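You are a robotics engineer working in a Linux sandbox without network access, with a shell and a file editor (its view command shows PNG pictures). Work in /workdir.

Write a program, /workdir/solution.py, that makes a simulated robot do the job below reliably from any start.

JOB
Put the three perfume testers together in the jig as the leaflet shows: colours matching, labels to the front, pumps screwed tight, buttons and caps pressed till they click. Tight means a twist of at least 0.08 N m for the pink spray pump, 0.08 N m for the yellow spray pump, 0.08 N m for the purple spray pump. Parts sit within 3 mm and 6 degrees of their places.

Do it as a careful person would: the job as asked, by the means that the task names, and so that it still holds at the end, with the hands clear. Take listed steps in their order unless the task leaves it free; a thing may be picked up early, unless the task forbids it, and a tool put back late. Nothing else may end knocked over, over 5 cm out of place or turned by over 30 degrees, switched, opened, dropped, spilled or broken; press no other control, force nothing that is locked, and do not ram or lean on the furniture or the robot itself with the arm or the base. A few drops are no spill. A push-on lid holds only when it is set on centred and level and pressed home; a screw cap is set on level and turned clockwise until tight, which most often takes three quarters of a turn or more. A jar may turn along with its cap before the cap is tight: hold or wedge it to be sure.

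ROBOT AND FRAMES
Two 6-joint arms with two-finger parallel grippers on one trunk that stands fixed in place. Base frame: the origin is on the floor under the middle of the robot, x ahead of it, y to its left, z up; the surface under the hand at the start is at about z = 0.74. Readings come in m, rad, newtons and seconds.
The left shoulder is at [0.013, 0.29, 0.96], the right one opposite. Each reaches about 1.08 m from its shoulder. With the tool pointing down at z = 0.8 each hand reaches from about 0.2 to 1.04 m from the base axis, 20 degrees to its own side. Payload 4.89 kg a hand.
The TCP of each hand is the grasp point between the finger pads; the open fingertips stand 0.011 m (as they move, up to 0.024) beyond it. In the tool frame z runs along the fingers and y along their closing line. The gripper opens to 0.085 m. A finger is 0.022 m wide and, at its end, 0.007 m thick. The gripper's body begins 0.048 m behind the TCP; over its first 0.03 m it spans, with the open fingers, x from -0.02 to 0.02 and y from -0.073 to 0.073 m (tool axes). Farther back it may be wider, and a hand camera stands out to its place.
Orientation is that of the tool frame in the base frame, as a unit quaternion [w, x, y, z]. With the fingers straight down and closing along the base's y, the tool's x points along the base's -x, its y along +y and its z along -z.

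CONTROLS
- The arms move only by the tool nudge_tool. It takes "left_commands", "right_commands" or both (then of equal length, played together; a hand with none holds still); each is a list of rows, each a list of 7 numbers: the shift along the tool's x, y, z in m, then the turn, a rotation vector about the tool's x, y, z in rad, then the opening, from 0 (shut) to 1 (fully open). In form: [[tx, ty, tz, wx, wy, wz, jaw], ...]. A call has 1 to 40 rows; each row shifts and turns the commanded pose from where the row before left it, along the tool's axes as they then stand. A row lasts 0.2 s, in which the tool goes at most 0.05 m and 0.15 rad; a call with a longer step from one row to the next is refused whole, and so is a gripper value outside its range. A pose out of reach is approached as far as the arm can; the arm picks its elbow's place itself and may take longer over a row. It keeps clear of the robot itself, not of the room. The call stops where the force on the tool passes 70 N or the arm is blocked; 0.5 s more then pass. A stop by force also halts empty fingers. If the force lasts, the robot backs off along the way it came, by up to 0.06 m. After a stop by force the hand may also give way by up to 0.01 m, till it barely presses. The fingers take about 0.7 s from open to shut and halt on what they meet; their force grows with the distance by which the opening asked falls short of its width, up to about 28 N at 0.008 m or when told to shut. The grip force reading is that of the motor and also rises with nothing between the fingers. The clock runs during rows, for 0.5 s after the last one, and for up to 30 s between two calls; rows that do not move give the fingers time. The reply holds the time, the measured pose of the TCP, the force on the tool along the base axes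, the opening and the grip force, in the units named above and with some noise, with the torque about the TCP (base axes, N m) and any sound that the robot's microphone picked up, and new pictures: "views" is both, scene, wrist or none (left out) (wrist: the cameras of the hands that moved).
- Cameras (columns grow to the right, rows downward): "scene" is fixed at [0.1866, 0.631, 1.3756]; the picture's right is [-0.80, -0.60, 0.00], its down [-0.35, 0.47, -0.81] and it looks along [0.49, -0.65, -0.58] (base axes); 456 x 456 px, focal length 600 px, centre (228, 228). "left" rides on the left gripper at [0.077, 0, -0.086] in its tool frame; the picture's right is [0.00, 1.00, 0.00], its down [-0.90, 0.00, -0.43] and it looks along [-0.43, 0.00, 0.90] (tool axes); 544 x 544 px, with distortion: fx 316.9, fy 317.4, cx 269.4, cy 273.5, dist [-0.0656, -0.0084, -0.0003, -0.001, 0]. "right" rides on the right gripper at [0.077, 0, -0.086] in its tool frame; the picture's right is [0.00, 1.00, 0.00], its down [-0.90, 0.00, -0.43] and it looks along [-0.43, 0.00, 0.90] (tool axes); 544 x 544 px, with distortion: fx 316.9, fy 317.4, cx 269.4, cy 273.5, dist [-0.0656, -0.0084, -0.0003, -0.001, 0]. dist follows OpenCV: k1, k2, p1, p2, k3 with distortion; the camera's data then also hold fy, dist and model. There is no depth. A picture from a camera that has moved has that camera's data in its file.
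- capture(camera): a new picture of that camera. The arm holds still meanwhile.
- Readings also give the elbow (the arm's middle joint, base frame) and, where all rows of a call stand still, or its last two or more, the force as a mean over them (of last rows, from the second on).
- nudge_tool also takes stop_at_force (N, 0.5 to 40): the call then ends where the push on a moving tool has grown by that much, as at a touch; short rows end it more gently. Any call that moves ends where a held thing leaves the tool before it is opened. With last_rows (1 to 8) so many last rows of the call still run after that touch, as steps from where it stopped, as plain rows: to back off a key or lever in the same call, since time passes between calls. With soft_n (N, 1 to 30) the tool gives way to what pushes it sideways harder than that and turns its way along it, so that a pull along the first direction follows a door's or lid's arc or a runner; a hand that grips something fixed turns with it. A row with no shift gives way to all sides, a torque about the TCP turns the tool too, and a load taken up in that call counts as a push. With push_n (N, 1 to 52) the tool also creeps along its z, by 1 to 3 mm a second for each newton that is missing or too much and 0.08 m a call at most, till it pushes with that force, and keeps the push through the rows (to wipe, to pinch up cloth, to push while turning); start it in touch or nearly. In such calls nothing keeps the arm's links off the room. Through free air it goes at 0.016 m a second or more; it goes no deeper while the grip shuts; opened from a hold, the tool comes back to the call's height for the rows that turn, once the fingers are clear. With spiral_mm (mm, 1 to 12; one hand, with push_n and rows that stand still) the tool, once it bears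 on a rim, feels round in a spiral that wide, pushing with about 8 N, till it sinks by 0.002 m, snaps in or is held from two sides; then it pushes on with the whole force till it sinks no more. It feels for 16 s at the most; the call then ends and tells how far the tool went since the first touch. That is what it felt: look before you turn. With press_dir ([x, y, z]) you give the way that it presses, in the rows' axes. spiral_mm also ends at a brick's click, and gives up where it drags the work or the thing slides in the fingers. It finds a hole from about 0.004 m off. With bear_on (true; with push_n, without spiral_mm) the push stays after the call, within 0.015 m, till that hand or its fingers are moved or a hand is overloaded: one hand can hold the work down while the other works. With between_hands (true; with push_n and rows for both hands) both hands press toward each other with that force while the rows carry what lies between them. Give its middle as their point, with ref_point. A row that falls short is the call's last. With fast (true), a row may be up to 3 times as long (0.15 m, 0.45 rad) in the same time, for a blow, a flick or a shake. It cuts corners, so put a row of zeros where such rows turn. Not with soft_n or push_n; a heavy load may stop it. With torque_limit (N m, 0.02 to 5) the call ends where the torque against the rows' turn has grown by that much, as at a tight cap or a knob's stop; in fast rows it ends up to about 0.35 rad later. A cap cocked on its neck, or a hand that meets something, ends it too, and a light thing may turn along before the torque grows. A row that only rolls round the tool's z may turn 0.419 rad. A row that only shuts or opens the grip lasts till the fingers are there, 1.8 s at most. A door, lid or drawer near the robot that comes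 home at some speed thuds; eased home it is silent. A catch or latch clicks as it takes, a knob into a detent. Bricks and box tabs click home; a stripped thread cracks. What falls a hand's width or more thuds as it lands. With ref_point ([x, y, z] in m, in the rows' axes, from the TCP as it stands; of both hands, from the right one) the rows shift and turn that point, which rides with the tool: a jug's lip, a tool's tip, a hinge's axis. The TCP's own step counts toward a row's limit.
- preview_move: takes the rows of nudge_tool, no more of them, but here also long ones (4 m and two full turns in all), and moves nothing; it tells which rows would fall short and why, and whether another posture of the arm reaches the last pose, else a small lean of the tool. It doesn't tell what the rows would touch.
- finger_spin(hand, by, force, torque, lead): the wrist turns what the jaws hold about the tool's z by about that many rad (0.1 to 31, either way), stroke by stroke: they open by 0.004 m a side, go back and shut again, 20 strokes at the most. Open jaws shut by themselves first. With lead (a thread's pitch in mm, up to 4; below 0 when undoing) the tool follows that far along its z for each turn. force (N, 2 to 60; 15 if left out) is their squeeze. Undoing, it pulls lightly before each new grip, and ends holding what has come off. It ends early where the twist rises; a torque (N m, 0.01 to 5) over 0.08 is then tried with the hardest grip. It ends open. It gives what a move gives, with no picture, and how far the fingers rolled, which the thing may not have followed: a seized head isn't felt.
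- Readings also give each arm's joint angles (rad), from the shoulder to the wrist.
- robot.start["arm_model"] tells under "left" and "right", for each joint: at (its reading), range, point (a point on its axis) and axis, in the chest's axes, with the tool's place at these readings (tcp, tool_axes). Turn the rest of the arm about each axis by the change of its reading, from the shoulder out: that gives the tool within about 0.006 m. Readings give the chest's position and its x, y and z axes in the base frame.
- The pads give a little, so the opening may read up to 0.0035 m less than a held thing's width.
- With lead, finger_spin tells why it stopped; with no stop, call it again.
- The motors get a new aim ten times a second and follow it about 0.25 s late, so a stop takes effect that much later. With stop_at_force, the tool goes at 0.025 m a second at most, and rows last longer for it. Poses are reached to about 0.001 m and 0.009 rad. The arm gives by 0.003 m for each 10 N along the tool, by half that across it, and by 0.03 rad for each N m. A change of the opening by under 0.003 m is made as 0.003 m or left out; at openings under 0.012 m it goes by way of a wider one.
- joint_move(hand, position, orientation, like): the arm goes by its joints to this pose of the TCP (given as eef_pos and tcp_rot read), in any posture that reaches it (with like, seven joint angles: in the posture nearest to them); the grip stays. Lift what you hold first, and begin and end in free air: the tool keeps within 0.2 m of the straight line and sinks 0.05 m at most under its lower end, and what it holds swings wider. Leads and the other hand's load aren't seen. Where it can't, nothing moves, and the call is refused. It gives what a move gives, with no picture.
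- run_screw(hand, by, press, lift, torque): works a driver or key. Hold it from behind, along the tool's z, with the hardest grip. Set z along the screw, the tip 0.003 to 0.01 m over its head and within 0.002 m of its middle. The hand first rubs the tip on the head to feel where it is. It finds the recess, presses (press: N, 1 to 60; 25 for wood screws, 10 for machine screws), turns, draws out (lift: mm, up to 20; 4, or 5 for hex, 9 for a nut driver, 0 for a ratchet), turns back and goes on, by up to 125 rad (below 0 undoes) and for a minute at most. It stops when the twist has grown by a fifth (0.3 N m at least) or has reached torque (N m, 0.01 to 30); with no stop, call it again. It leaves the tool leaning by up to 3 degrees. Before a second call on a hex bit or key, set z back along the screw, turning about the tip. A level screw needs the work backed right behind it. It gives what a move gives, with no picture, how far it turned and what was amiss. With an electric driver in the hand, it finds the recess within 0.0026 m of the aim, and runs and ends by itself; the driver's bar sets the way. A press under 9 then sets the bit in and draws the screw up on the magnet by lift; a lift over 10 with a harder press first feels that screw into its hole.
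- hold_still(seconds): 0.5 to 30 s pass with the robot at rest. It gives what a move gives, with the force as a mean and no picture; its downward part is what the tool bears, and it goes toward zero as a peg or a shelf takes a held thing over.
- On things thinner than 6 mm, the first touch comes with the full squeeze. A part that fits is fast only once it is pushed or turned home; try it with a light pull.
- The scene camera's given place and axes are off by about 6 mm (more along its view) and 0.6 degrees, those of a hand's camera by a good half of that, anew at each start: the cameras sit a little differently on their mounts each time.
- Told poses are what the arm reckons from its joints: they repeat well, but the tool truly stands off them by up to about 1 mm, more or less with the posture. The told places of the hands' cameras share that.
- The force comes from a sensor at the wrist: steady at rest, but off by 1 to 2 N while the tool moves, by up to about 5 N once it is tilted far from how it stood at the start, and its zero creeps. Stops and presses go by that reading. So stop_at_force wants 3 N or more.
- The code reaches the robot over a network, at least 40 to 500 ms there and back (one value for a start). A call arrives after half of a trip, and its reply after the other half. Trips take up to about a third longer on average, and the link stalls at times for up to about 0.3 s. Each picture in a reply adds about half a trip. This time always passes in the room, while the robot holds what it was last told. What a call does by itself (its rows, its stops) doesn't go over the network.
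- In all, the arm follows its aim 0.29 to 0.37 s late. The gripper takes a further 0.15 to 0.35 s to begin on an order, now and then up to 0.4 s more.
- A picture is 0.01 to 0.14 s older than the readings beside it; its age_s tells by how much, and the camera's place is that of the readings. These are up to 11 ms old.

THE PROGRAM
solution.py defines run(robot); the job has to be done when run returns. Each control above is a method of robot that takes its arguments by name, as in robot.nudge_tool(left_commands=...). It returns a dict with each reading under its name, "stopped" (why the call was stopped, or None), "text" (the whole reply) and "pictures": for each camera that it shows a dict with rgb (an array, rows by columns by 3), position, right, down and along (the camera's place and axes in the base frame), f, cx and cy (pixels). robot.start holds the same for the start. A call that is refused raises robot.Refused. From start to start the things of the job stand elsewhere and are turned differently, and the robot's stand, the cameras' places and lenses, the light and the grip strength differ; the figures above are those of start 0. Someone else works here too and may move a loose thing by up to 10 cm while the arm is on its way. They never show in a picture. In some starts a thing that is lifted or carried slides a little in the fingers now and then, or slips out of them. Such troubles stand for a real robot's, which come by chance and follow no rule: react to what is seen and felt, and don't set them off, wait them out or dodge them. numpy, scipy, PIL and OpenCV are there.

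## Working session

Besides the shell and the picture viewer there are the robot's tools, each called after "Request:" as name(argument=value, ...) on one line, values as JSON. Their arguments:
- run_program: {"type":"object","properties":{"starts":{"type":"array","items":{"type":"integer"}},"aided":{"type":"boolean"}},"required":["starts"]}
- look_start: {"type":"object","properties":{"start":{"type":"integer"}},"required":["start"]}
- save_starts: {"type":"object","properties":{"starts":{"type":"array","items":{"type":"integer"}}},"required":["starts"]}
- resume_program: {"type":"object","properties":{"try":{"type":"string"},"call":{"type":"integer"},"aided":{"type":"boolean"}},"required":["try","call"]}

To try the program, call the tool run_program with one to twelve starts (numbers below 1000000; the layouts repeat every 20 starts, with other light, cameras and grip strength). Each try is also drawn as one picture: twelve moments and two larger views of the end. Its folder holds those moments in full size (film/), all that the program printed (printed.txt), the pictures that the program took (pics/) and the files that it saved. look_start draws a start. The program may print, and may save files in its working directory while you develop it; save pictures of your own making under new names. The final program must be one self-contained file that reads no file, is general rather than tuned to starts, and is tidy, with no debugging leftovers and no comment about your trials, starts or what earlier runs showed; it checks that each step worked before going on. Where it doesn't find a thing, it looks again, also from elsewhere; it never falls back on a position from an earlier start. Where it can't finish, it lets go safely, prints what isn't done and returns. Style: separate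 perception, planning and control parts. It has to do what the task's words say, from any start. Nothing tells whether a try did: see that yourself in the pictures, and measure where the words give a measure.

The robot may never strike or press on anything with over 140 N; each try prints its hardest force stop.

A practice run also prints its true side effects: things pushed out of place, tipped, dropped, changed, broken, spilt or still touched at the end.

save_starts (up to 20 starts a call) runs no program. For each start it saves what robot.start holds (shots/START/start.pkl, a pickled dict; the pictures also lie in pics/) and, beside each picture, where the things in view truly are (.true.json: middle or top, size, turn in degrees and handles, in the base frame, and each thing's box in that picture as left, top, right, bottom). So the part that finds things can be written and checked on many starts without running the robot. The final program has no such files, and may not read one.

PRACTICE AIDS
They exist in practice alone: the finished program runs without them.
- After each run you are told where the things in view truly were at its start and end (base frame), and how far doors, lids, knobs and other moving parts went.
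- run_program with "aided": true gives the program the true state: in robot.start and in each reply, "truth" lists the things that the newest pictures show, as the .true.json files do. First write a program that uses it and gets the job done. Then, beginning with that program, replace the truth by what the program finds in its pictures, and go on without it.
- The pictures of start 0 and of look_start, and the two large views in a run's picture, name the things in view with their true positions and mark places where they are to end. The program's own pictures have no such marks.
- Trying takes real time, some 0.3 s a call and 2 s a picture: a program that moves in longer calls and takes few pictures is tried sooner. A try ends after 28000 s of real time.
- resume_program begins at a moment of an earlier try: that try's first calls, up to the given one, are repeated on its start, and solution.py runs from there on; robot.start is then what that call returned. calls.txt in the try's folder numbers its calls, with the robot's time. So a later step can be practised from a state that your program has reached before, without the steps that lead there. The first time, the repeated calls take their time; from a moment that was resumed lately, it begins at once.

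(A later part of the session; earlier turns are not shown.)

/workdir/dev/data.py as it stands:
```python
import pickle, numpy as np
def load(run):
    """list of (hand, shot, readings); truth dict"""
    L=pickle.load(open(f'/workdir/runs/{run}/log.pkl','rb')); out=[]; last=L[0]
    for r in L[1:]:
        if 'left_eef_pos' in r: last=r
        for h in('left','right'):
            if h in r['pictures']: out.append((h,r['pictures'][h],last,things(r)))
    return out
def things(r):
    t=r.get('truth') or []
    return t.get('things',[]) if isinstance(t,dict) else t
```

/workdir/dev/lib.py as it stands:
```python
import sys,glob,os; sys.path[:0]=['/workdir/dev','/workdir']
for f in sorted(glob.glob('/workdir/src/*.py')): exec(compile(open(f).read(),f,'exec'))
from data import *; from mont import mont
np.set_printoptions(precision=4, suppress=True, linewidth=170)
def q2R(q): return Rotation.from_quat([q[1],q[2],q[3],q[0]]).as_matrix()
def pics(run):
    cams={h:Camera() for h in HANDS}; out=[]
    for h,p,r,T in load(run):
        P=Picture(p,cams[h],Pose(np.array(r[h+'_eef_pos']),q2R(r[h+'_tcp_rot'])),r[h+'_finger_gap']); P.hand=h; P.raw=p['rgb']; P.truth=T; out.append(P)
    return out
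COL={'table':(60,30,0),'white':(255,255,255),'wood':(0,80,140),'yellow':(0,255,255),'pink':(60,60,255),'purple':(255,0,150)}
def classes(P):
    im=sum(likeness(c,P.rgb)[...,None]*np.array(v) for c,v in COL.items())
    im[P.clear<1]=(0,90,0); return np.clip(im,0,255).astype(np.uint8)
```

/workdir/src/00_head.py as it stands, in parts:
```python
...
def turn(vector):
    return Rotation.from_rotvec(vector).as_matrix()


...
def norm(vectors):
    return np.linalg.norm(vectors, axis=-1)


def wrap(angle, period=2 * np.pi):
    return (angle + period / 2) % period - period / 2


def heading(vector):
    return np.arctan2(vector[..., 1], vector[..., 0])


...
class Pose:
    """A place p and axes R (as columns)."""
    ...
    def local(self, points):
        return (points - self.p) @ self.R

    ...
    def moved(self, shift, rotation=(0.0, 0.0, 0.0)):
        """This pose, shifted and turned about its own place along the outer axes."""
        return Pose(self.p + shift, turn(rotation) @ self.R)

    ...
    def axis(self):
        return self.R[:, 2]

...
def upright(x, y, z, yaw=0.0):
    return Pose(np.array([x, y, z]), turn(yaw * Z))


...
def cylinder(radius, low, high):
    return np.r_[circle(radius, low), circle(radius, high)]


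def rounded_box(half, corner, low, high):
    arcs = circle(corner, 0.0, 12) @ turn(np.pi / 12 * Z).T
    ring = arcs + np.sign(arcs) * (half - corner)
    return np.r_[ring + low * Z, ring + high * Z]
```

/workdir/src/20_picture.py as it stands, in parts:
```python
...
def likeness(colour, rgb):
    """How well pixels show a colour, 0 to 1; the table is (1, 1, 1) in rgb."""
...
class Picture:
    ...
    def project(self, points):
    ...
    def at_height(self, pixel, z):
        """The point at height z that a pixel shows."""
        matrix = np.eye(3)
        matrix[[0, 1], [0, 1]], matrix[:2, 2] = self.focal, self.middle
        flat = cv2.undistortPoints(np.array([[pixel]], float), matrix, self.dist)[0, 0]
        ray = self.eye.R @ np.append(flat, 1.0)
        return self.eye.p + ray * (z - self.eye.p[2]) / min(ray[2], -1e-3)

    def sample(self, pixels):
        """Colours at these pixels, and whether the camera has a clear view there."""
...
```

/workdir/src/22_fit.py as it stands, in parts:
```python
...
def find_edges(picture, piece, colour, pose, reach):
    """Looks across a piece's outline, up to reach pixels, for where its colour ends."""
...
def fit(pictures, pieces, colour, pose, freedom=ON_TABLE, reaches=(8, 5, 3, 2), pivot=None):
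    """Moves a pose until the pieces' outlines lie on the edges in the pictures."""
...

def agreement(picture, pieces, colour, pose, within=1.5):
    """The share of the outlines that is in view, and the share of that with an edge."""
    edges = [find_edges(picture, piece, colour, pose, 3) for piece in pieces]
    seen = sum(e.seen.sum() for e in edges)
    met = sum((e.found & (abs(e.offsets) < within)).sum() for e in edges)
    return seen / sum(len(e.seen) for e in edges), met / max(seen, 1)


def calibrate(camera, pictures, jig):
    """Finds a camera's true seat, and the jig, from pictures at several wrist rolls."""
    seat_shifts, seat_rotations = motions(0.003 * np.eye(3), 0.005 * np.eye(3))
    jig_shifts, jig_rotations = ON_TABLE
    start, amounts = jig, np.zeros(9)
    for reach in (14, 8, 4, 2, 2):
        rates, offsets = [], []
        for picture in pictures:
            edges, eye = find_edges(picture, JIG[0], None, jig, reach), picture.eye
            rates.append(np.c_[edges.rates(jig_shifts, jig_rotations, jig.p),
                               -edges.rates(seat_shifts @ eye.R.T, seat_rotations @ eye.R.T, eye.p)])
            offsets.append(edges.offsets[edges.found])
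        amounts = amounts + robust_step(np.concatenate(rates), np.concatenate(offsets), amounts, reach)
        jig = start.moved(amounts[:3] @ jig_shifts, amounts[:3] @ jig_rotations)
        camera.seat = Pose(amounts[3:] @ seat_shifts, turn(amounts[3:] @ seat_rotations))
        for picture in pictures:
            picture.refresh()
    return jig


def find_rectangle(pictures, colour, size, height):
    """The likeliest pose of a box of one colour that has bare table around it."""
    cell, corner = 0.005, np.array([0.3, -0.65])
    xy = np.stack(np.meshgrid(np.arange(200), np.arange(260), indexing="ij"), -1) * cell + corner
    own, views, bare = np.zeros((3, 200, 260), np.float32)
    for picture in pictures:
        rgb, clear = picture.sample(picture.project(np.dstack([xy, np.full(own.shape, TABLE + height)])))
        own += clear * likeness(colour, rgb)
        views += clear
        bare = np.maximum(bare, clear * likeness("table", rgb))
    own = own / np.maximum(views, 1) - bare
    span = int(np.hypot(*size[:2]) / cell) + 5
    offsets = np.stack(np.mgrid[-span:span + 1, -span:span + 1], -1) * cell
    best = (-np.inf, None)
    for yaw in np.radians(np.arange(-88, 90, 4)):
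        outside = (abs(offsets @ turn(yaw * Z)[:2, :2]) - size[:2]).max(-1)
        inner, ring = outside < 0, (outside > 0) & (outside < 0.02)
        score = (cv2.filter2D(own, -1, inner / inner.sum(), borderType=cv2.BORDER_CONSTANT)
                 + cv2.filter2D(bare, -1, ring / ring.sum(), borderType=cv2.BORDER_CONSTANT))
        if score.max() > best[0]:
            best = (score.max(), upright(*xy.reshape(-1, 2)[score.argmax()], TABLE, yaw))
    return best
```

View /workdir/v/m.png

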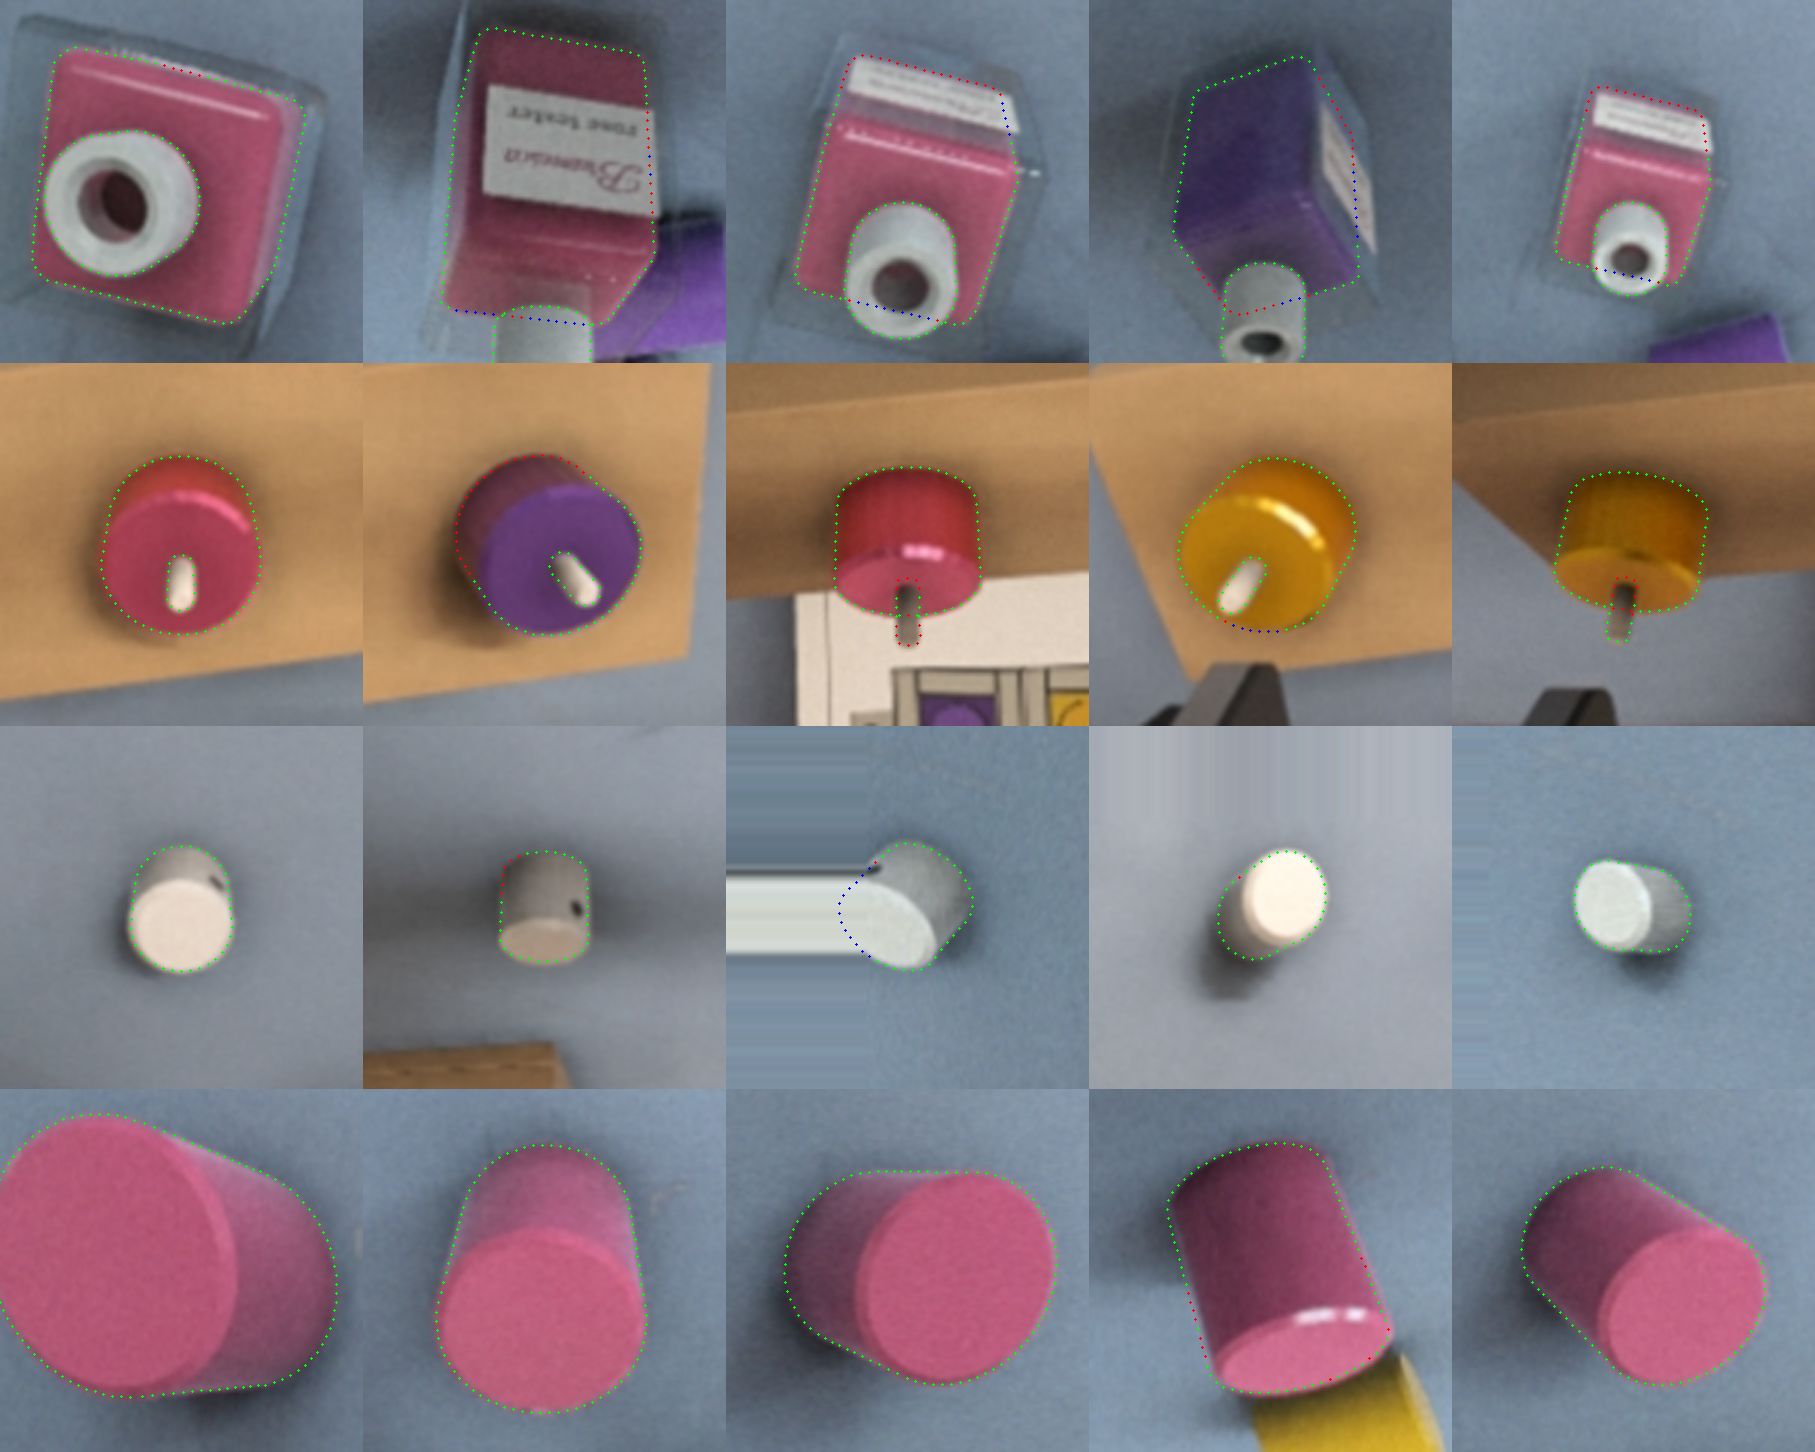

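```bash
cd /workdir; cat > src/10_things.py <<'E'
# ---------------------------------------------------------------------------
# The things of the job, and the gripper
# ---------------------------------------------------------------------------

TABLE = 0.74
COLOURS = ("pink", "yellow", "purple")  # the leaflet's order, from the robot's left


@dataclass(frozen=True, eq=False)
class Piece:
    """A convex piece of one colour, whose outline can be looked for."""
    vertices: np.ndarray
    colour: str = "own"
    veiled_by: str = None  # a colour that may cover a part of it
    edges_above: float = -1.0  # below this height, shade blurs its outline


@dataclass(frozen=True)
class Solid:
    """An upright prism to keep clear of: a rectangle grown by a radius, maybe tapering."""
    low: float
    high: float
    half_x: float = 0.0
    half_y: float = 0.0
    radius: float = 0.0
    taper: float = 0.0

    def distance(self, points):
        x, y, z = points[..., 0], points[..., 1], points[..., 2]
        x = (abs(x) - self.half_x + self.taper * z) / np.hypot(1, self.taper)
        side = self._corner(x, abs(y) - self.half_y) - self.radius
        return self._corner(side, np.maximum(self.low - z, z - self.high))

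    @staticmethod
    def _corner(a, b):
        return np.hypot(np.maximum(a, 0), np.maximum(b, 0)) + np.minimum(np.maximum(a, b), 0)


@dataclass(frozen=True, eq=False)
class Fixture:
    """A thing that is not handled. Its x axis points away from the robot."""
    name: str
    colour: str
    pieces: tuple
    solids: tuple
    plan_height: float  # the height at which it shows its ground plan best


JIG_HEIGHT, POCKET_PITCH, BLOCK_HEIGHT, PUMP_PITCH = 0.023, 0.07, 0.062, 0.058
JIG = Fixture(
    "jig", "white", (Piece(box(0.0346, 0.1041, 0.0, JIG_HEIGHT), edges_above=JIG_HEIGHT - 1e-4),),
    (Solid(0.0, JIG_HEIGHT, 0.0346, 0.1041), Solid(0.0, 0.007, 0.011, 0.124)), 0.02)
BLOCK = Fixture(
    "pump block", "wood", (Piece(box(0.03, 0.087, 0.0, BLOCK_HEIGHT)),),
    (Solid(0.0, BLOCK_HEIGHT, 0.03, 0.087),), 0.04)
LEAFLET = Fixture(
    "leaflet", "white",
    (Piece(np.array([[x, y, z] for x, z in ((-0.0965, 0), (0, 0.265)) for y in (-0.21, 0.21)])),),
    (Solid(0.0, 0.265, 0.0965, 0.21, 0.005, taper=0.0965 / 0.265),), 0.0)


@dataclass(frozen=True, eq=False)
class Kind:
    """A kind of part. Its z axis is its own; a bottle's label is on its -x face."""
    name: str
    pieces: tuple
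    solids: tuple
    width: float  # where it is gripped
    seat: float  # height of its origin over the table in the finished tester
    entry: float  # how far above its seat it first meets the tester


BOTTLE = Kind(
    "bottle",
    (Piece(rounded_box(0.0166, 0.004, 0.008, 0.0507), veiled_by="white"),
     Piece(cylinder(0.0085, 0.06, 0.074), "white")),
    (Solid(0.0, 0.06, 0.02, 0.02), Solid(0.06, 0.074, radius=0.0085)),
    width=0.04, seat=0.008, entry=0.015)
PUMP = Kind(
    "pump",
    (Piece(cylinder(0.0122, 0.0004, 0.0156)), Piece(cylinder(0.0019, 0.0156, 0.0258), "white")),
    (Solid(0.0, 0.016, radius=0.0125), Solid(-0.05, 0.026, radius=0.002)),
    width=0.025, seat=0.069, entry=0.063)
BUTTON = Kind(
    "button", (Piece(cylinder(0.0074, 0.0002, 0.0133)),), (Solid(0.0, 0.014, radius=0.0075),),
    width=0.015, seat=0.089, entry=0.006)
CAP = Kind(
    "cap", (Piece(cylinder(0.0165, 0.0, 0.0396)),), (Solid(0.0, 0.041, radius=0.0165),),
    width=0.033, seat=0.069, entry=0.034)
KINDS = (BOTTLE, PUMP, BUTTON, CAP)  # the leaflet's order of steps


@dataclass(eq=False)
class Part:
    kind: Kind
    tester: str  # the colour of the tester that it goes into
    pose: Pose = None  # None while it is not found
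    oriented: bool = False  # its label, or which end is open, has been seen
    fitted: bool = False

    def __str__(self):
        return f"{self.kind.name} of the {self.tester} tester"

    @property
    def colour(self):
        return "white" if self.kind is BUTTON else self.tester

    def middle(self, pose=None):
        return (pose or self.pose)(self.kind.pieces[0].vertices.mean(0))


def finger_reach(gap):
    """How far the fingertips stand beyond the TCP at this opening."""
    return np.interp(gap, [0.025, 0.04, 0.06, 0.085], [0.024, 0.022, 0.0185, 0.011])


def gripper_hulls(gap):
    """Convex hulls in the tool frame that cover the gripper as its camera sees it."""
    tip = finger_reach(gap)
    hulls = [np.r_[box(0.02, 0.02, -0.07, -0.055), box(0.03, 0.04, -0.09, -0.08)]]
    for side in (-Y, Y):
        face = side * gap / 2
        knuckle = box(0.019, 0.016, tip - 0.064, tip - 0.044) + face + side * 0.016
        hulls += [box(0.011, 0.004, tip - 0.038, tip) + face + side * 0.004,
                  np.r_[box(0.009, 0.006, tip - 0.03, tip - 0.008) + face + side * 0.007, knuckle],
                  np.r_[box(0.02, 0.03, -0.09, -0.07) + side * 0.043, knuckle]]
    return hulls


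E
python3 - <<'E'
s=open('/workdir/src/22_fit.py').read()
s=s.replace('find_edges(picture, JIG[0], None, jig, reach)','find_edges(picture, JIG.pieces[0], JIG.colour, jig, reach)')
a=s.index('def agreement'); b=s.index('def calibrate')
s=s[:a]+'''def agreement(pictures, pieces, colour, pose, within=1.5):
    """How much of the outlines is in view, in pictures, and the share of it on edges."""
    seen, met = np.zeros((2, len(pieces)))
    for picture in pictures:
        for i, piece in enumerate(pieces):
            edges = find_edges(picture, piece, colour, pose, 3)
            if np.ptp(picture.project(edges.points), axis=0).min() > 7:
                seen[i] += edges.seen.mean()
                met[i] += (edges.found & (abs(edges.offsets) < within)).mean()
    return seen.max(), met.sum() / max(seen.sum(), 1e-9)


'''+s[b:]
a=s.index('def find_rectangle')
s=s[:a]
open('/workdir/src/22_fit.py','w').write(s)
E
cat > src/24_find.py <<'E'
# ---------------------------------------------------------------------------
# Perception: finding the things
# ---------------------------------------------------------------------------

def find_fixture(pictures, fixture):
    """The pose of a fixture, by its ground plan with bare table around it, or None."""
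    cell, plan = 0.005, fixture.solids[0]
    grid = np.stack(np.mgrid[0.3:1.3:cell, -0.65:0.65:cell], -1)
    own, views, bare = np.zeros((3,) + grid.shape[:2], np.float32)
    points = np.dstack([grid, np.full(own.shape, TABLE + fixture.plan_height)])
    for picture in pictures:
        rgb, clear = picture.sample(picture.project(points))
        own += clear * likeness(fixture.colour, rgb)
        views += clear
        bare = np.maximum(bare, clear * likeness("table", rgb))
    own = own / np.maximum(views, 1) - bare
    span = int(np.hypot(plan.half_x, plan.half_y) / cell) + 5
    offsets = np.stack(np.mgrid[-span:span + 1, -span:span + 1], -1) * cell
    best, pose = -np.inf, None
    for yaw in np.radians(np.arange(-88, 90, 4)):
        outside = (abs(offsets @ turn(yaw * Z)[:2, :2]) - (plan.half_x, plan.half_y)).max(-1)
        inner, ring = outside < 0, (outside > 0) & (outside < 0.02)
        score = (cv2.filter2D(own, -1, inner / inner.sum(), borderType=cv2.BORDER_CONSTANT)
                 + cv2.filter2D(bare, -1, ring / ring.sum(), borderType=cv2.BORDER_CONSTANT))
        if score.max() > best:
            best, pose = score.max(), upright(*grid.reshape(-1, 2)[score.argmax()], TABLE, yaw)
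    pose = fit(pictures, fixture.pieces, fixture.colour, pose, reaches=(14, 8, 5, 3))
    _, met = agreement(pictures, fixture.pieces, fixture.colour, pose, within=3)
    return pose if best > 1.0 and met > 0.4 else None


def blobs(picture, colour):
    """The middles and areas of the patches of a colour, in pixels."""
    mask = ((likeness(colour, picture.rgb) > 0.5) * picture.clear).astype(np.uint8)
    mask = cv2.morphologyEx(mask, cv2.MORPH_OPEN, np.ones((4, 4)))
    mask = cv2.morphologyEx(mask, cv2.MORPH_CLOSE, np.ones((3, 3)))
    _, _, stats, middles = cv2.connectedComponentsWithStats(mask)
    return zip(middles[1:], stats[1:, cv2.CC_STAT_AREA])


def lying(kind, yaw):
    """A part on its side on the table, its own axis pointing along yaw."""
    return Pose((TABLE + kind.width / 2) * Z, turn(yaw * Z) @ turn(np.pi / 2 * Y))


def ways_to_rest(kind):
    """Poses, at the base's axis, in which a part may be found."""
    sides = np.arange(6) * np.pi / 6
    if kind is BOTTLE:
        return [upright(0, 0, TABLE, yaw) for yaw in sides[:3]]
    if kind is PUMP:
        return [upright(0, 0, TABLE + BLOCK_HEIGHT)] + [lying(kind, yaw) for yaw in sides]
    if kind is BUTTON:
        return [upright(0, 0, TABLE)]
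    return [upright(0, 0, TABLE)] + [lying(kind, yaw) for yaw in sides]


def in_view(pictures, point, world):
    """The pictures that have a clear sight of a point."""
    return [picture for picture in pictures
            if picture.sample(picture.project(point[None]))[1][0]
            and not world.leaflet_hides(point, picture.eye.p)]


def sightings(pictures, part, world):
    """Poses at which the pictures show such a part, with their scores, the best first."""
    pieces, found, tried = part.kind.pieces, [], []
    for picture in pictures:
        for pixel, area in blobs(picture, part.colour):
            for way, rest in enumerate(ways_to_rest(part.kind)):
                middle = picture.at_height(pixel, part.middle(rest)[2])
                pose = rest.moved(middle - part.middle(rest))
                expected = cv2.contourArea(cv2.convexHull(
                    picture.project(pose(pieces[0].vertices)).astype(np.float32)))
                if (not 0.3 * expected < area < 2.2 * expected or not world.has_room(part, pose)
                        or any(w == way and norm(m - middle) < 0.005 for w, m in tried)):
                    continue
                tried.append((way, middle))
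                views = in_view(pictures, middle, world)
                if picture not in views:
                    continue
                pose = fit([picture], pieces, part.colour, pose, reaches=(6, 3))
                if agreement([picture], pieces, part.colour, pose)[1] < 0.4:
                    continue
                pose = fit(views, pieces, part.colour, pose, reaches=(4, 3, 2))
                seen, met = agreement(views, pieces, part.colour, pose)
                if met > 0.45 and seen > 0.5 and world.has_room(part, pose):
                    found.append((met * seen / (seen + 0.1), pose))
    return sorted(found, key=lambda sighting: -sighting[0])


def face_views(pictures, world, points, normal, least=0.3):
    """The colours at points of a flat face, and how squarely it is seen, by picture."""
    middle = points.mean(0)
    for picture in in_view(pictures, middle, world):
        sight = picture.eye.p - middle
        squareness = sight @ normal / norm(sight)
        rgb, clear = picture.sample(picture.project(points))
        if squareness > least and clear.mean() > 0.8:
            yield rgb[clear], squareness / norm(sight)


def label_signs(pictures, world, part):
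    """For each side of a bottle, from 1 for a label to -1 for none; 0 if it isn't seen."""
    patch = np.stack(np.mgrid[-0.02:-0.02:1j, -0.01:0.01:9j, 0.024:0.036:7j], -1).reshape(-1, 3)
    signs = []
    for quarter in range(4):
        side = Pose(part.pose.p, part.pose.R @ turn(quarter * np.pi / 2 * Z))
        total, weights = 0.0, 0.5
        for rgb, weight in face_views(pictures, world, side(patch), -side.R[:, 0], 0.35):
            liquid = np.maximum(likeness(part.colour, rgb), likeness("wood", rgb))
            total += weight * (likeness("white", rgb) - liquid).mean()
            weights += weight
        signs.append(total / weights)
    return np.array(signs)


E
cat > src/12_world.py <<'E'
class World:
    """Where the things are, as far as it has been seen."""

    def __init__(self):
        self.fixtures = {}
        self.parts = [Part(kind, colour) for kind in KINDS for colour in COLOURS]

    def part(self, kind, tester):
        return next(p for p in self.parts if p.kind is kind and p.tester == tester)

    def pocket(self, tester, height):
        """The pose at a height over the table on the axis of a tester's pocket."""
        across = (1 - COLOURS.index(tester)) * POCKET_PITCH
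        return self.fixtures[JIG] @ upright(0.0, across, height)

    def solids(self, without=()):
        placed = list(self.fixtures.items())
        placed += [(part.kind, part.pose) for part in self.parts if part.pose and part not in without]
        return [(solid, pose) for thing, pose in placed if thing not in without for solid in thing.solids]

    def distance(self, points, without=()):
        """How far points are from the nearest thing on the table."""
        nearest = np.full(points.shape[:-1], np.inf)
        for solid, pose in self.solids(without):
            nearest = np.minimum(nearest, solid.distance(pose.local(points)))
        return nearest

    def leaflet_hides(self, point, eye):
        if LEAFLET not in self.fixtures:
            return False
        sight = self.fixtures[LEAFLET].local(np.linspace(point, eye, 40))
        return LEAFLET.solids[0].distance(sight).min() < 0.005

    def has_room(self, part, pose):
        """Whether a loose part could rest at this pose."""
        middle = part.middle(pose)
        if not (0.3 < middle[0] < 1.2 and abs(middle[1]) < 0.65):
            return False
        if part.kind is PUMP and pose.axis[2] > 0.7:
            return (BLOCK in self.fixtures
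                    and BLOCK.solids[0].distance(self.fixtures[BLOCK].local(pose.p)) < 0.005)
        return self.distance(middle, without=(part,)) > 0.3 * part.kind.width


E
cat > dev/t_parts.py <<'E'
exec(open('dev/lib.py').read())
import time
cols={'rose':'pink','mimosa':'yellow','violet':'purple','spray':'white'}
for s in range(1,11):
    P=pics(f'009_start{s}'); S=[p for p in P if p.tool.p[2]>1]
    T={(t['name'],round(t['centre'][0],2)):t for p in S[::-1] for t in p.truth}.values()
    W=World(); t0=time.time()
    for f in (JIG,BLOCK,LEAFLET): W.fixtures[f]=find_fixture(S,f)
    o=[]
    for part in W.parts:
        F=sightings(S,part,W)
        if not F: o.append(f'{part} MISSING'); continue
        part.pose=F[0][1]; m=part.middle()
        t=min((t for t in T if t['name'].endswith(part.kind.name) and cols.get(t['name'].split()[0],t['name'].split()[0])==part.colour),key=lambda t:norm(m[:2]-t['centre'][:2]))
        ly=abs(part.pose.axis[2])<.5
        rival=[sc for sc,po in F if norm(part.middle(po)-m)>0.015 or (abs(po.axis[2])<.5)!=ly]
        e=f"{part.kind.name[:3]} {F[0][0]:.2f}/{rival[0] if rival else 0:.2f} e{norm(m[:2]-t['centre'][:2])*1000:.0f}"+(' WRONG' if ly!=(t['tilt']>45) else '')
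        if ly: e+=f" a{np.degrees(heading(part.pose.axis))-t['yaw']:.0f}"
        if part.kind is BOTTLE:
            d=(t['yaw']+90-np.degrees(part.pose.yaw))%360; q=int(round(d/90))%4
            e+=f" y{wrap(d,90):.0f} {np.roll(label_signs(S,W,part),-q).round(1)}"
        o.append(e)
    print(s,f'{time.time()-t0:.0f}s',' | '.join(o[:3]),'\n    ',' | '.join(o[3:]))
E
python3 dev/t_parts.py
```

```text
1 5s bot 0.91/0.00 e4 y-0 [ 0.4 -0.9  0.   0. ] | bot 0.75/0.00 e3 y-4 [ 0.  -0.1 -0.8 -0.4] | bot 0.86/0.00 e3 y-1 [ 0.7  0.   0.  -0.7] 
     pum 0.93/0.00 e2 | pum 0.91/0.00 e2 | pum 0.72/0.45 e2 | but 0.85/0.80 e2 | but 0.80/0.71 e2 | but 0.71/0.00 e2 | cap 0.95/0.00 e2 | cap 0.89/0.00 e2 a181 | cap 0.97/0.00 e3 a0
2 5s bot 0.87/0.00 e5 y4 [ 0.6  0.   0.  -0.8] | bot 0.72/0.00 e4 y-0 [ 0.   0.  -0.7 -0.8] | bot 0.80/0.00 e3 y-0 [ 0.  -0.6 -0.8 -0.5] 
     pum 0.81/0.00 e1 | pum 0.70/0.00 e2 | pum 0.64/0.00 e1 | but 0.92/0.77 e2 | but 0.77/0.62 e4 | but 0.62/0.51 e3 | cap 0.77/0.00 e6 | cap 0.82/0.44 e5 | cap 0.66/0.00 e4
3 4s bot 0.77/0.00 e2 y-1 [ 0.   0.  -0.7 -0.7] | bot 0.59/0.00 e2 y1 [ 0.6 -0.9  0.   0. ] | bot 0.85/0.00 e2 y1 [ 0.   0.  -0.7 -0.4] 
     pum 0.79/0.00 e3 | pum 0.76/0.51 e2 | pum 0.59/0.00 e2 | but 0.75/0.72 e3 | but 0.72/0.56 e4 | but 0.56/0.51 e1 | cap 0.85/0.00 e1 a-179 | cap 0.91/0.00 e2 a180 | cap 0.81/0.00 e1 a-179
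4 4s bot 0.50/0.00 e3 y-2 [ 0.   0.  -0.7 -0.8] | bottle of the yellow tester MISSING | bot 0.53/0.00 e4 y1 [ 0.  -0.7 -0.7 -0.8] 
     pum 0.95/0.00 e3 | pum 0.89/0.44 e4 | pum 0.74/0.00 e3 | but 0.95/0.87 e3 | but 0.87/0.00 e3 | button of the purple tester MISSING | cap 0.79/0.00 e4 | cap 0.57/0.57 e2 | cap 0.80/0.50 e3
5 5s bot 0.67/0.00 e7 y1 [ 0.4  0.  -0.7 -0.8] | bot 0.45/0.00 e9 y-1 [ 0.   0.  -0.4 -0.9] | bot 0.54/0.00 e5 y0 [ 0.6  0.  -0.8  0. ] 
     pum 0.73/0.68 e3 | pum 0.78/0.00 e3 | pum 0.47/0.00 e4 | but 0.68/0.64 e516 | but 0.64/0.63 e3 | but 0.63/0.58 e3 | cap 0.60/0.50 e6 | cap 0.57/0.00 e6 a181 | cap 0.61/0.49 e6 a179
6 3s bot 0.87/0.42 e4 y1 [ 0.7 -0.9  0.   0. ] | bot 0.60/0.00 e4 y1 [ 0.8  0.   0.  -0.7] | bot 0.70/0.00 e2 y-4 [ 0.7  0.  -0.5 -0.7] 
     pum 0.93/0.00 e1 | pum 0.79/0.00 e2 | pum 0.72/0.00 e0 | but 0.89/0.83 e2 | but 0.83/0.67 e2 | but 0.67/0.00 e1 | cap 0.63/0.55 e4 | cap 0.87/0.00 e7 a0 | cap 0.82/0.00 e3 a1
7 4s bot 0.74/0.00 e3 y2 [ 0.  -0.7  0.   0. ] | bot 0.72/0.00 e3 y-0 [ 0.  -0.7 -0.9  0. ] | bot 0.47/0.00 e2 y3 [-0.1  0.  -0.7 -0.8] 
     pum 0.75/0.00 e6 | pum 0.57/0.00 e6 | pump of the purple tester MISSING | but 0.65/0.54 e4 | but 0.54/0.51 e2 | but 0.51/0.48 e480 | cap 0.94/0.00 e3 a-0 | cap 0.85/0.00 e3 a-180 | cap 0.70/0.00 e2
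8 3s bot 0.78/0.00 e3 y-1 [ 0.7  0.  -0.6 -0.8] | bot 0.58/0.00 e3 y-0 [ 0.7 -0.7  0.   0. ] | bot 0.69/0.00 e4 y-1 [ 0.7 -0.8  0.   0. ] 
     pum 0.91/0.00 e3 | pum 0.88/0.00 e3 | pum 0.59/0.00 e3 | but 0.88/0.85 e3 | but 0.85/0.74 e3 | but 0.74/0.00 e3 | cap 0.94/0.00 e3 | cap 0.98/0.48 e3 a0 | cap 0.84/0.44 e3
9 4s bot 0.95/0.00 e1 y1 [ 0.   0.  -0.8 -0.3] | bot 0.65/0.00 e2 y0 [ 0.6  0.   0.  -0.7] | bot 0.55/0.00 e2 y-3 [ 0.6  0.  -0.7 -0.8] 
     pum 0.68/0.00 e6 | pum 0.60/0.00 e6 | pum 0.57/0.00 e6 | but 0.69/0.62 e5 | but 0.62/0.00 e7 | button of the purple tester MISSING | cap 0.86/0.00 e1 a-1 | cap 0.92/0.00 e1 a-1 | cap 0.69/0.00 e2
10 5s bot 0.73/0.00 e5 y-1 [ 0.   0.  -0.8  0. ] | bot 0.49/0.00 e5 y-4 [ 0.4 -0.7 -0.6  0. ] | bot 0.77/0.00 e4 y-0 [0.6 0.  0.  0. ] 
     pum 0.91/0.80 e1 | pum 0.88/0.00 e1 | pum 0.70/0.00 e1 | but 0.89/0.84 e1 | but 0.84/0.83 e1 | but 0.83/0.00 e2 | cap 0.72/0.00 e5 a184 | cap 0.88/0.00 e5 a181 | cap 0.81/0.00 e5 a179
```

```bash
cd /workdir; df -h /workdir | tail -1; du -sh runs; cat runs/009_start3/calls.txt | head -8; cat runs/009_start3/pics/004_left.json; python3 - <<'E'
import pickle
L=pickle.load(open('runs/007_start0/log.pkl','rb'))
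for r in L:
    if r.get('stopped') or 'heard' in r['text']:
        print({k:v for k,v in r.items() if k not in('truth','pictures','text') and not k.startswith(('left_','right_','chest'))}); print([l for l in r['text'].split('\n') if not l.startswith(('left_','right_','chest'))])
E
tail -30 runs/008_start0/out.txt | cut -c1-260; grep -n preview dev/e*.py | head
```

```text
/dev/vda        252G  2.0G   80G   3% /
542M	runs
1 2.4 s nudge_tool
2 5.3 s nudge_tool
3 5.6 s capture
4 8.6 s nudge_tool
5 8.9 s capture
6 11.7 s nudge_tool
7 11.9 s capture
8 14.9 s nudge_tool
{"position": [0.4426, 0.1015, 1.115], "right": [-0.0002, 1.0, -0.0004], "down": [0.9011, 0.0004, 0.4335], "along": [0.4335, -0.0003, -0.9011], "f": 316.9, "cx": 269.4, "cy": 273.5, "fy": 317.4, "dist": [-0.0656, -0.0084, -0.0003, -0.001, 0], "model": "radial", "age_s": 0.103}{'stopped': "stopped in row 3 (right hand): the force on the tool changed by as much as was asked; the commanded pose now lies on the row's line, as far along as the tool got", 'time_s': 211.7, "right joints allow a turn about the tool's z of": [2.618, -3.491], 'stopped in row 3 (right hand)': "the force on the tool changed by as much as was asked; the commanded pose now lies on the row's line, as far along as the tool got"}
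['time_s: 211.7', "right joints allow a turn about the tool's z of: [2.618, -3.491]", "stopped in row 3 (right hand): the force on the tool changed by as much as was asked; the commanded pose now lies on the row's line, as far along as the tool got"]
{'stopped': 'the twist at the wrist rose to the torque asked for', 'time_s': 271.3, 'fingers rolled': 12.095, 'strokes': 7}
['time_s: 271.3', 'fingers rolled: 12.095', 'strokes: 7', 'stopped: the twist at the wrist rose to the torque asked for']
{'stopped': "stopped in row 3 (right hand): the force on the tool changed by as much as was asked; the commanded pose now lies on the row's line, as far along as the tool got", 'time_s': 286.7, "right joints allow a turn about the tool's z of": [2.618, -3.316], 'stopped in row 3 (right hand)': "the force on the tool changed by as much as was asked; the commanded pose now lies on the row's line, as far along as the tool got"}
['time_s: 286.7', "right joints allow a turn about the tool's z of: [2.618, -3.316]", "stopped in row 3 (right hand): the force on the tool changed by as much as was asked; the commanded pose now lies on the row's line, as far along as the tool got"]
{'stopped': 'the twist at the wrist rose to the torque asked for', 'time_s': 347.9, 'fingers rolled': 12.636, 'strokes': 7}
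['time_s: 347.9', 'fingers rolled: 12.636', 'strokes: 7', 'stopped: the twist at the wrist rose to the torque asked for']
{'stopped': "stopped in row 1 (right hand): the force on the tool changed by as much as was asked; the commanded pose now lies on the row's line, as far along as the tool got", 'time_s': 362.9, "right joints allow a turn about the tool's z of": [2.443, -3.491], 'heard': 'snap', 'stopped in row 1 (right hand)': "the force on the tool changed by as much as was asked; the commanded pose now lies on the row's line, as far along as the tool got"}
['time_s: 362.9', "right joints allow a turn about the tool's z of: [2.443, -3.491]", 'heard: snap', "stopped in row 1 (right hand): the force on the tool changed by as much as was asked; the commanded pose now lies on the row's line, as far along as the tool got"]
{'stopped': "stopped in row 1 (right hand): the force on the tool changed by as much as was asked; the commanded pose now lies on the row's line, as far along as the tool got", 'time_s': 364.3, "right joints allow a turn about the tool's z of": [2.443, -3.491], 'stopped in row 1 (right hand)': "the force on the tool changed by as much as was asked; the commanded pose now lies on the row's line, as far along as the tool got"}
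['time_s: 364.3', "right joints allow a turn about the tool's z of: [2.443, -3.491]", "stopped in row 1 (right hand): the force on the tool changed by as much as was asked; the commanded pose now lies on the row's line, as far along as the tool got"]
{'stopped': "stopped in row 1 (right hand): the force on the tool changed by as much as was asked; the commanded pose now lies on the row's line, as far along as the tool got", 'time_s': 379.6, "right joints allow a turn about the tool's z of": [2.618, -3.491], 'heard': 'snap', 'stopped in row 1 (right hand)': "the force on the tool changed by as much as was asked; the commanded pose now lies on the row's line, as far along as the tool got"}
['time_s: 379.6', "right joints allow a turn about the tool's z of: [2.618, -3.491]", 'heard: snap', "stopped in row 1 (right hand): the force on the tool changed by as much as was asked; the commanded pose now lies on the row's line, as far along as the tool got"]
{'stopped': "stopped in row 1 (right hand): the force on the tool changed by as much as was asked; the commanded pose now lies on the row's line, as far along as the tool got", 'time_s': 381.1, "right joints allow a turn about the tool's z of": [2.618, -3.491], 'stopped in row 1 (right hand)': "the force on the tool changed by as much as was asked; the commanded pose now lies on the row's line, as far along as the tool got"}
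['time_s: 381.1', "right joints allow a turn about the tool's z of: [2.618, -3.491]", "stopped in row 1 (right hand): the force on the tool changed by as much as was asked; the commanded pose now lies on the row's line, as far along as the tool got"]
{'stopped': "stopped in row 1 (right hand): the force on the tool changed by as much as was asked; the commanded pose now lies on the row's line, as far along as the tool got", 'time_s': 397.3, "right joints allow a turn about the tool's z of": [2.618, -3.316], 'stopped in row 1 (right hand)': "the force on the tool changed by as much as was asked; the commanded pose now lies on the row's line, as far along as the tool got"}
['time_s: 397.3', "right joints allow a turn about the tool's z of: [2.618, -3.316]", "stopped in row 1 (right hand): the force on the tool changed by as much as was asked; the commanded pose now lies on the row's line, as far along as the tool got"]
{'stopped': "stopped in row 1 (right hand): the force on the tool changed by as much as was asked; the commanded pose now lies on the row's line, as far along as the tool got", 'time_s': 398.6, "right joints allow a turn about the tool's z of": [2.618, -3.316], 'stopped in row 1 (right hand)': "the force on the tool changed by as much as was asked; the commanded pose now lies on the row's line, as far along as the tool got"}
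['time_s: 398.6', "right joints allow a turn about the tool's z of: [2.618, -3.316]", "stopped in row 1 (right hand): the force on the tool changed by as much as was asked; the commanded pose now lies on the row's line, as far along as the tool got"]
{'stopped': "stopped in row 2 (left hand): the force on the tool changed by as much as was asked; the commanded pose now lies on the row's line, as far along as the tool got", 'time_s': 416.7, "left joints allow a turn about the tool's z of": [3.316, -2.618], 'stopped in row 2 (left hand)': "the force on the tool changed by as much as was asked; the commanded pose now lies on the row's line, as far along as the tool got"}
['time_s: 416.7', "left joints allow a turn about the tool's z of: [3.316, -2.618]", "stopped in row 2 (left hand): the force on the tool changed by as much as was asked; the commanded pose now lies on the row's line, as far along as the tool got"]
{'stopped': "stopped in row 1 (left hand): the force on the tool changed by as much as was asked; the commanded pose now lies on the row's line, as far along as the tool got", 'time_s': 418.0, "left joints allow a turn about the tool's z of": [3.316, -2.618], 'heard': 'snap', 'stopped in row 1 (left hand)': "the force on the tool changed by as much as was asked; the commanded pose now lies on the row's line, as far along as the tool got"}
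['time_s: 418.0', "left joints allow a turn about the tool's z of: [3.316, -2.618]", 'heard: snap', "stopped in row 1 (left hand): the force on the tool changed by as much as was asked; the commanded pose now lies on the row's line, as far along as the tool got"]
t=341.7 r (0.0025, 0) [ 2.3 -0.8] p=[ 0.652  -0.0703  0.846 ] F=[-1.0, -0.8, 1.7] T=[0.08, -0.12, 0.03] gap=0.014 gf=27.9 ['stops so far: 3, the hardest at 70 N', 'stopped in row 2 (right hand): the force on the tool changed by as much as was asked; the comman
   truth spray button [0.538, -0.098, 0.747] -96.0 0 [0.74, 0.754]
   truth spray button [0.674, -0.193, 0.747] -133.0 0 [0.74, 0.754]
   truth spray button [0.666, -0.07, 0.829] -180.0 91 [0.82, 0.838]
t=343.2 r grip p=[ 0.652  -0.0703  0.8459] F=[-1.2, -0.6, 1.1] T=[0.06, -0.17, 0.03] gap=0.0425 gf=0.1 ['stops so far: 3, the hardest at 70 N']
t=358.5 r spin 0.12 p=[ 0.6497 -0.0706  0.8342] F=[-0.7, 0.0, 0.8] T=[-0.03, -0.09, 0.04] gap=0.0266 gf=0.1 ['stops so far: 3, the hardest at 70 N', 'fingers rolled: 0.105', 'strokes: 2', 'stopped: the twist at the wrist rose to the torque asked for']
   truth violet tester bottle [0.65, -0.07, 0.785] -90.0 0 [0.748, 0.822]
t=370.8 r spin 0.16 p=[ 0.65   -0.0702  0.8345] F=[-1.1, -1.4, 0.2] T=[0.17, -0.15, 0.0] gap=0.0263 gf=0.0 ['stops so far: 3, the hardest at 70 N', 'fingers rolled: 0.017', 'strokes: 2', 'stopped: the twist at the wrist rose to the torque asked for']
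   truth violet tester bottle [0.65, -0.07, 0.785] -89.0 0 [0.748, 0.822]
t=384.7 r spin 0.2 p=[ 0.6502 -0.0704  0.8345] F=[-0.9, -0.4, 0.7] T=[0.04, -0.14, 0.01] gap=0.0259 gf=0.1 ['stops so far: 3, the hardest at 70 N', 'fingers rolled: 0.367', 'strokes: 2', 'stopped: the twist at the wrist rose to the torque asked for']
   truth violet tester bottle [0.65, -0.07, 0.785] -89.0 0 [0.748, 0.822]
t=398.9 r spin 0.25 p=[ 0.6498 -0.0705  0.8344] F=[-1.0, -0.1, 0.0] T=[-0.01, -0.14, 0.03] gap=0.0259 gf=0.0 ['stops so far: 3, the hardest at 70 N', 'fingers rolled: 0.611', 'strokes: 2', 'stopped: the twist at the wrist rose to the torque asked for']
   truth violet tester bottle [0.65, -0.07, 0.785] -89.0 0 [0.748, 0.822]
t=421.7 r spin 0.3 p=[ 0.6493 -0.0695  0.8346] F=[-0.5, -0.8, 0.1] T=[0.1, -0.05, 0.03] gap=0.0259 gf=0.1 ['stops so far: 3, the hardest at 70 N', 'fingers rolled: 2.007', 'strokes: 3']
   truth violet tester bottle [0.65, -0.07, 0.785] -91.0 0 [0.748, 0.822]
t=444.4 r spin 0.4 p=[ 0.6497 -0.0702  0.835 ] F=[-0.5, -0.6, 0.0] T=[0.06, -0.07, 0.03] gap=0.0263 gf=0.0 ['stops so far: 3, the hardest at 70 N', 'fingers rolled: 2.007', 'strokes: 3']
   truth violet tester bottle [0.65, -0.07, 0.785] -91.0 0 [0.748, 0.822]
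t=467.5 r spin 0.6 p=[ 0.6493 -0.0693  0.8344] F=[-0.4, -0.7, 0.8] T=[0.07, -0.04, 0.01] gap=0.0263 gf=0.1 ['stops so far: 3, the hardest at 70 N', 'fingers rolled: 2.007', 'strokes: 3']
   truth violet tester bottle [0.65, -0.07, 0.785] -91.0 0 [0.748, 0.822]
```

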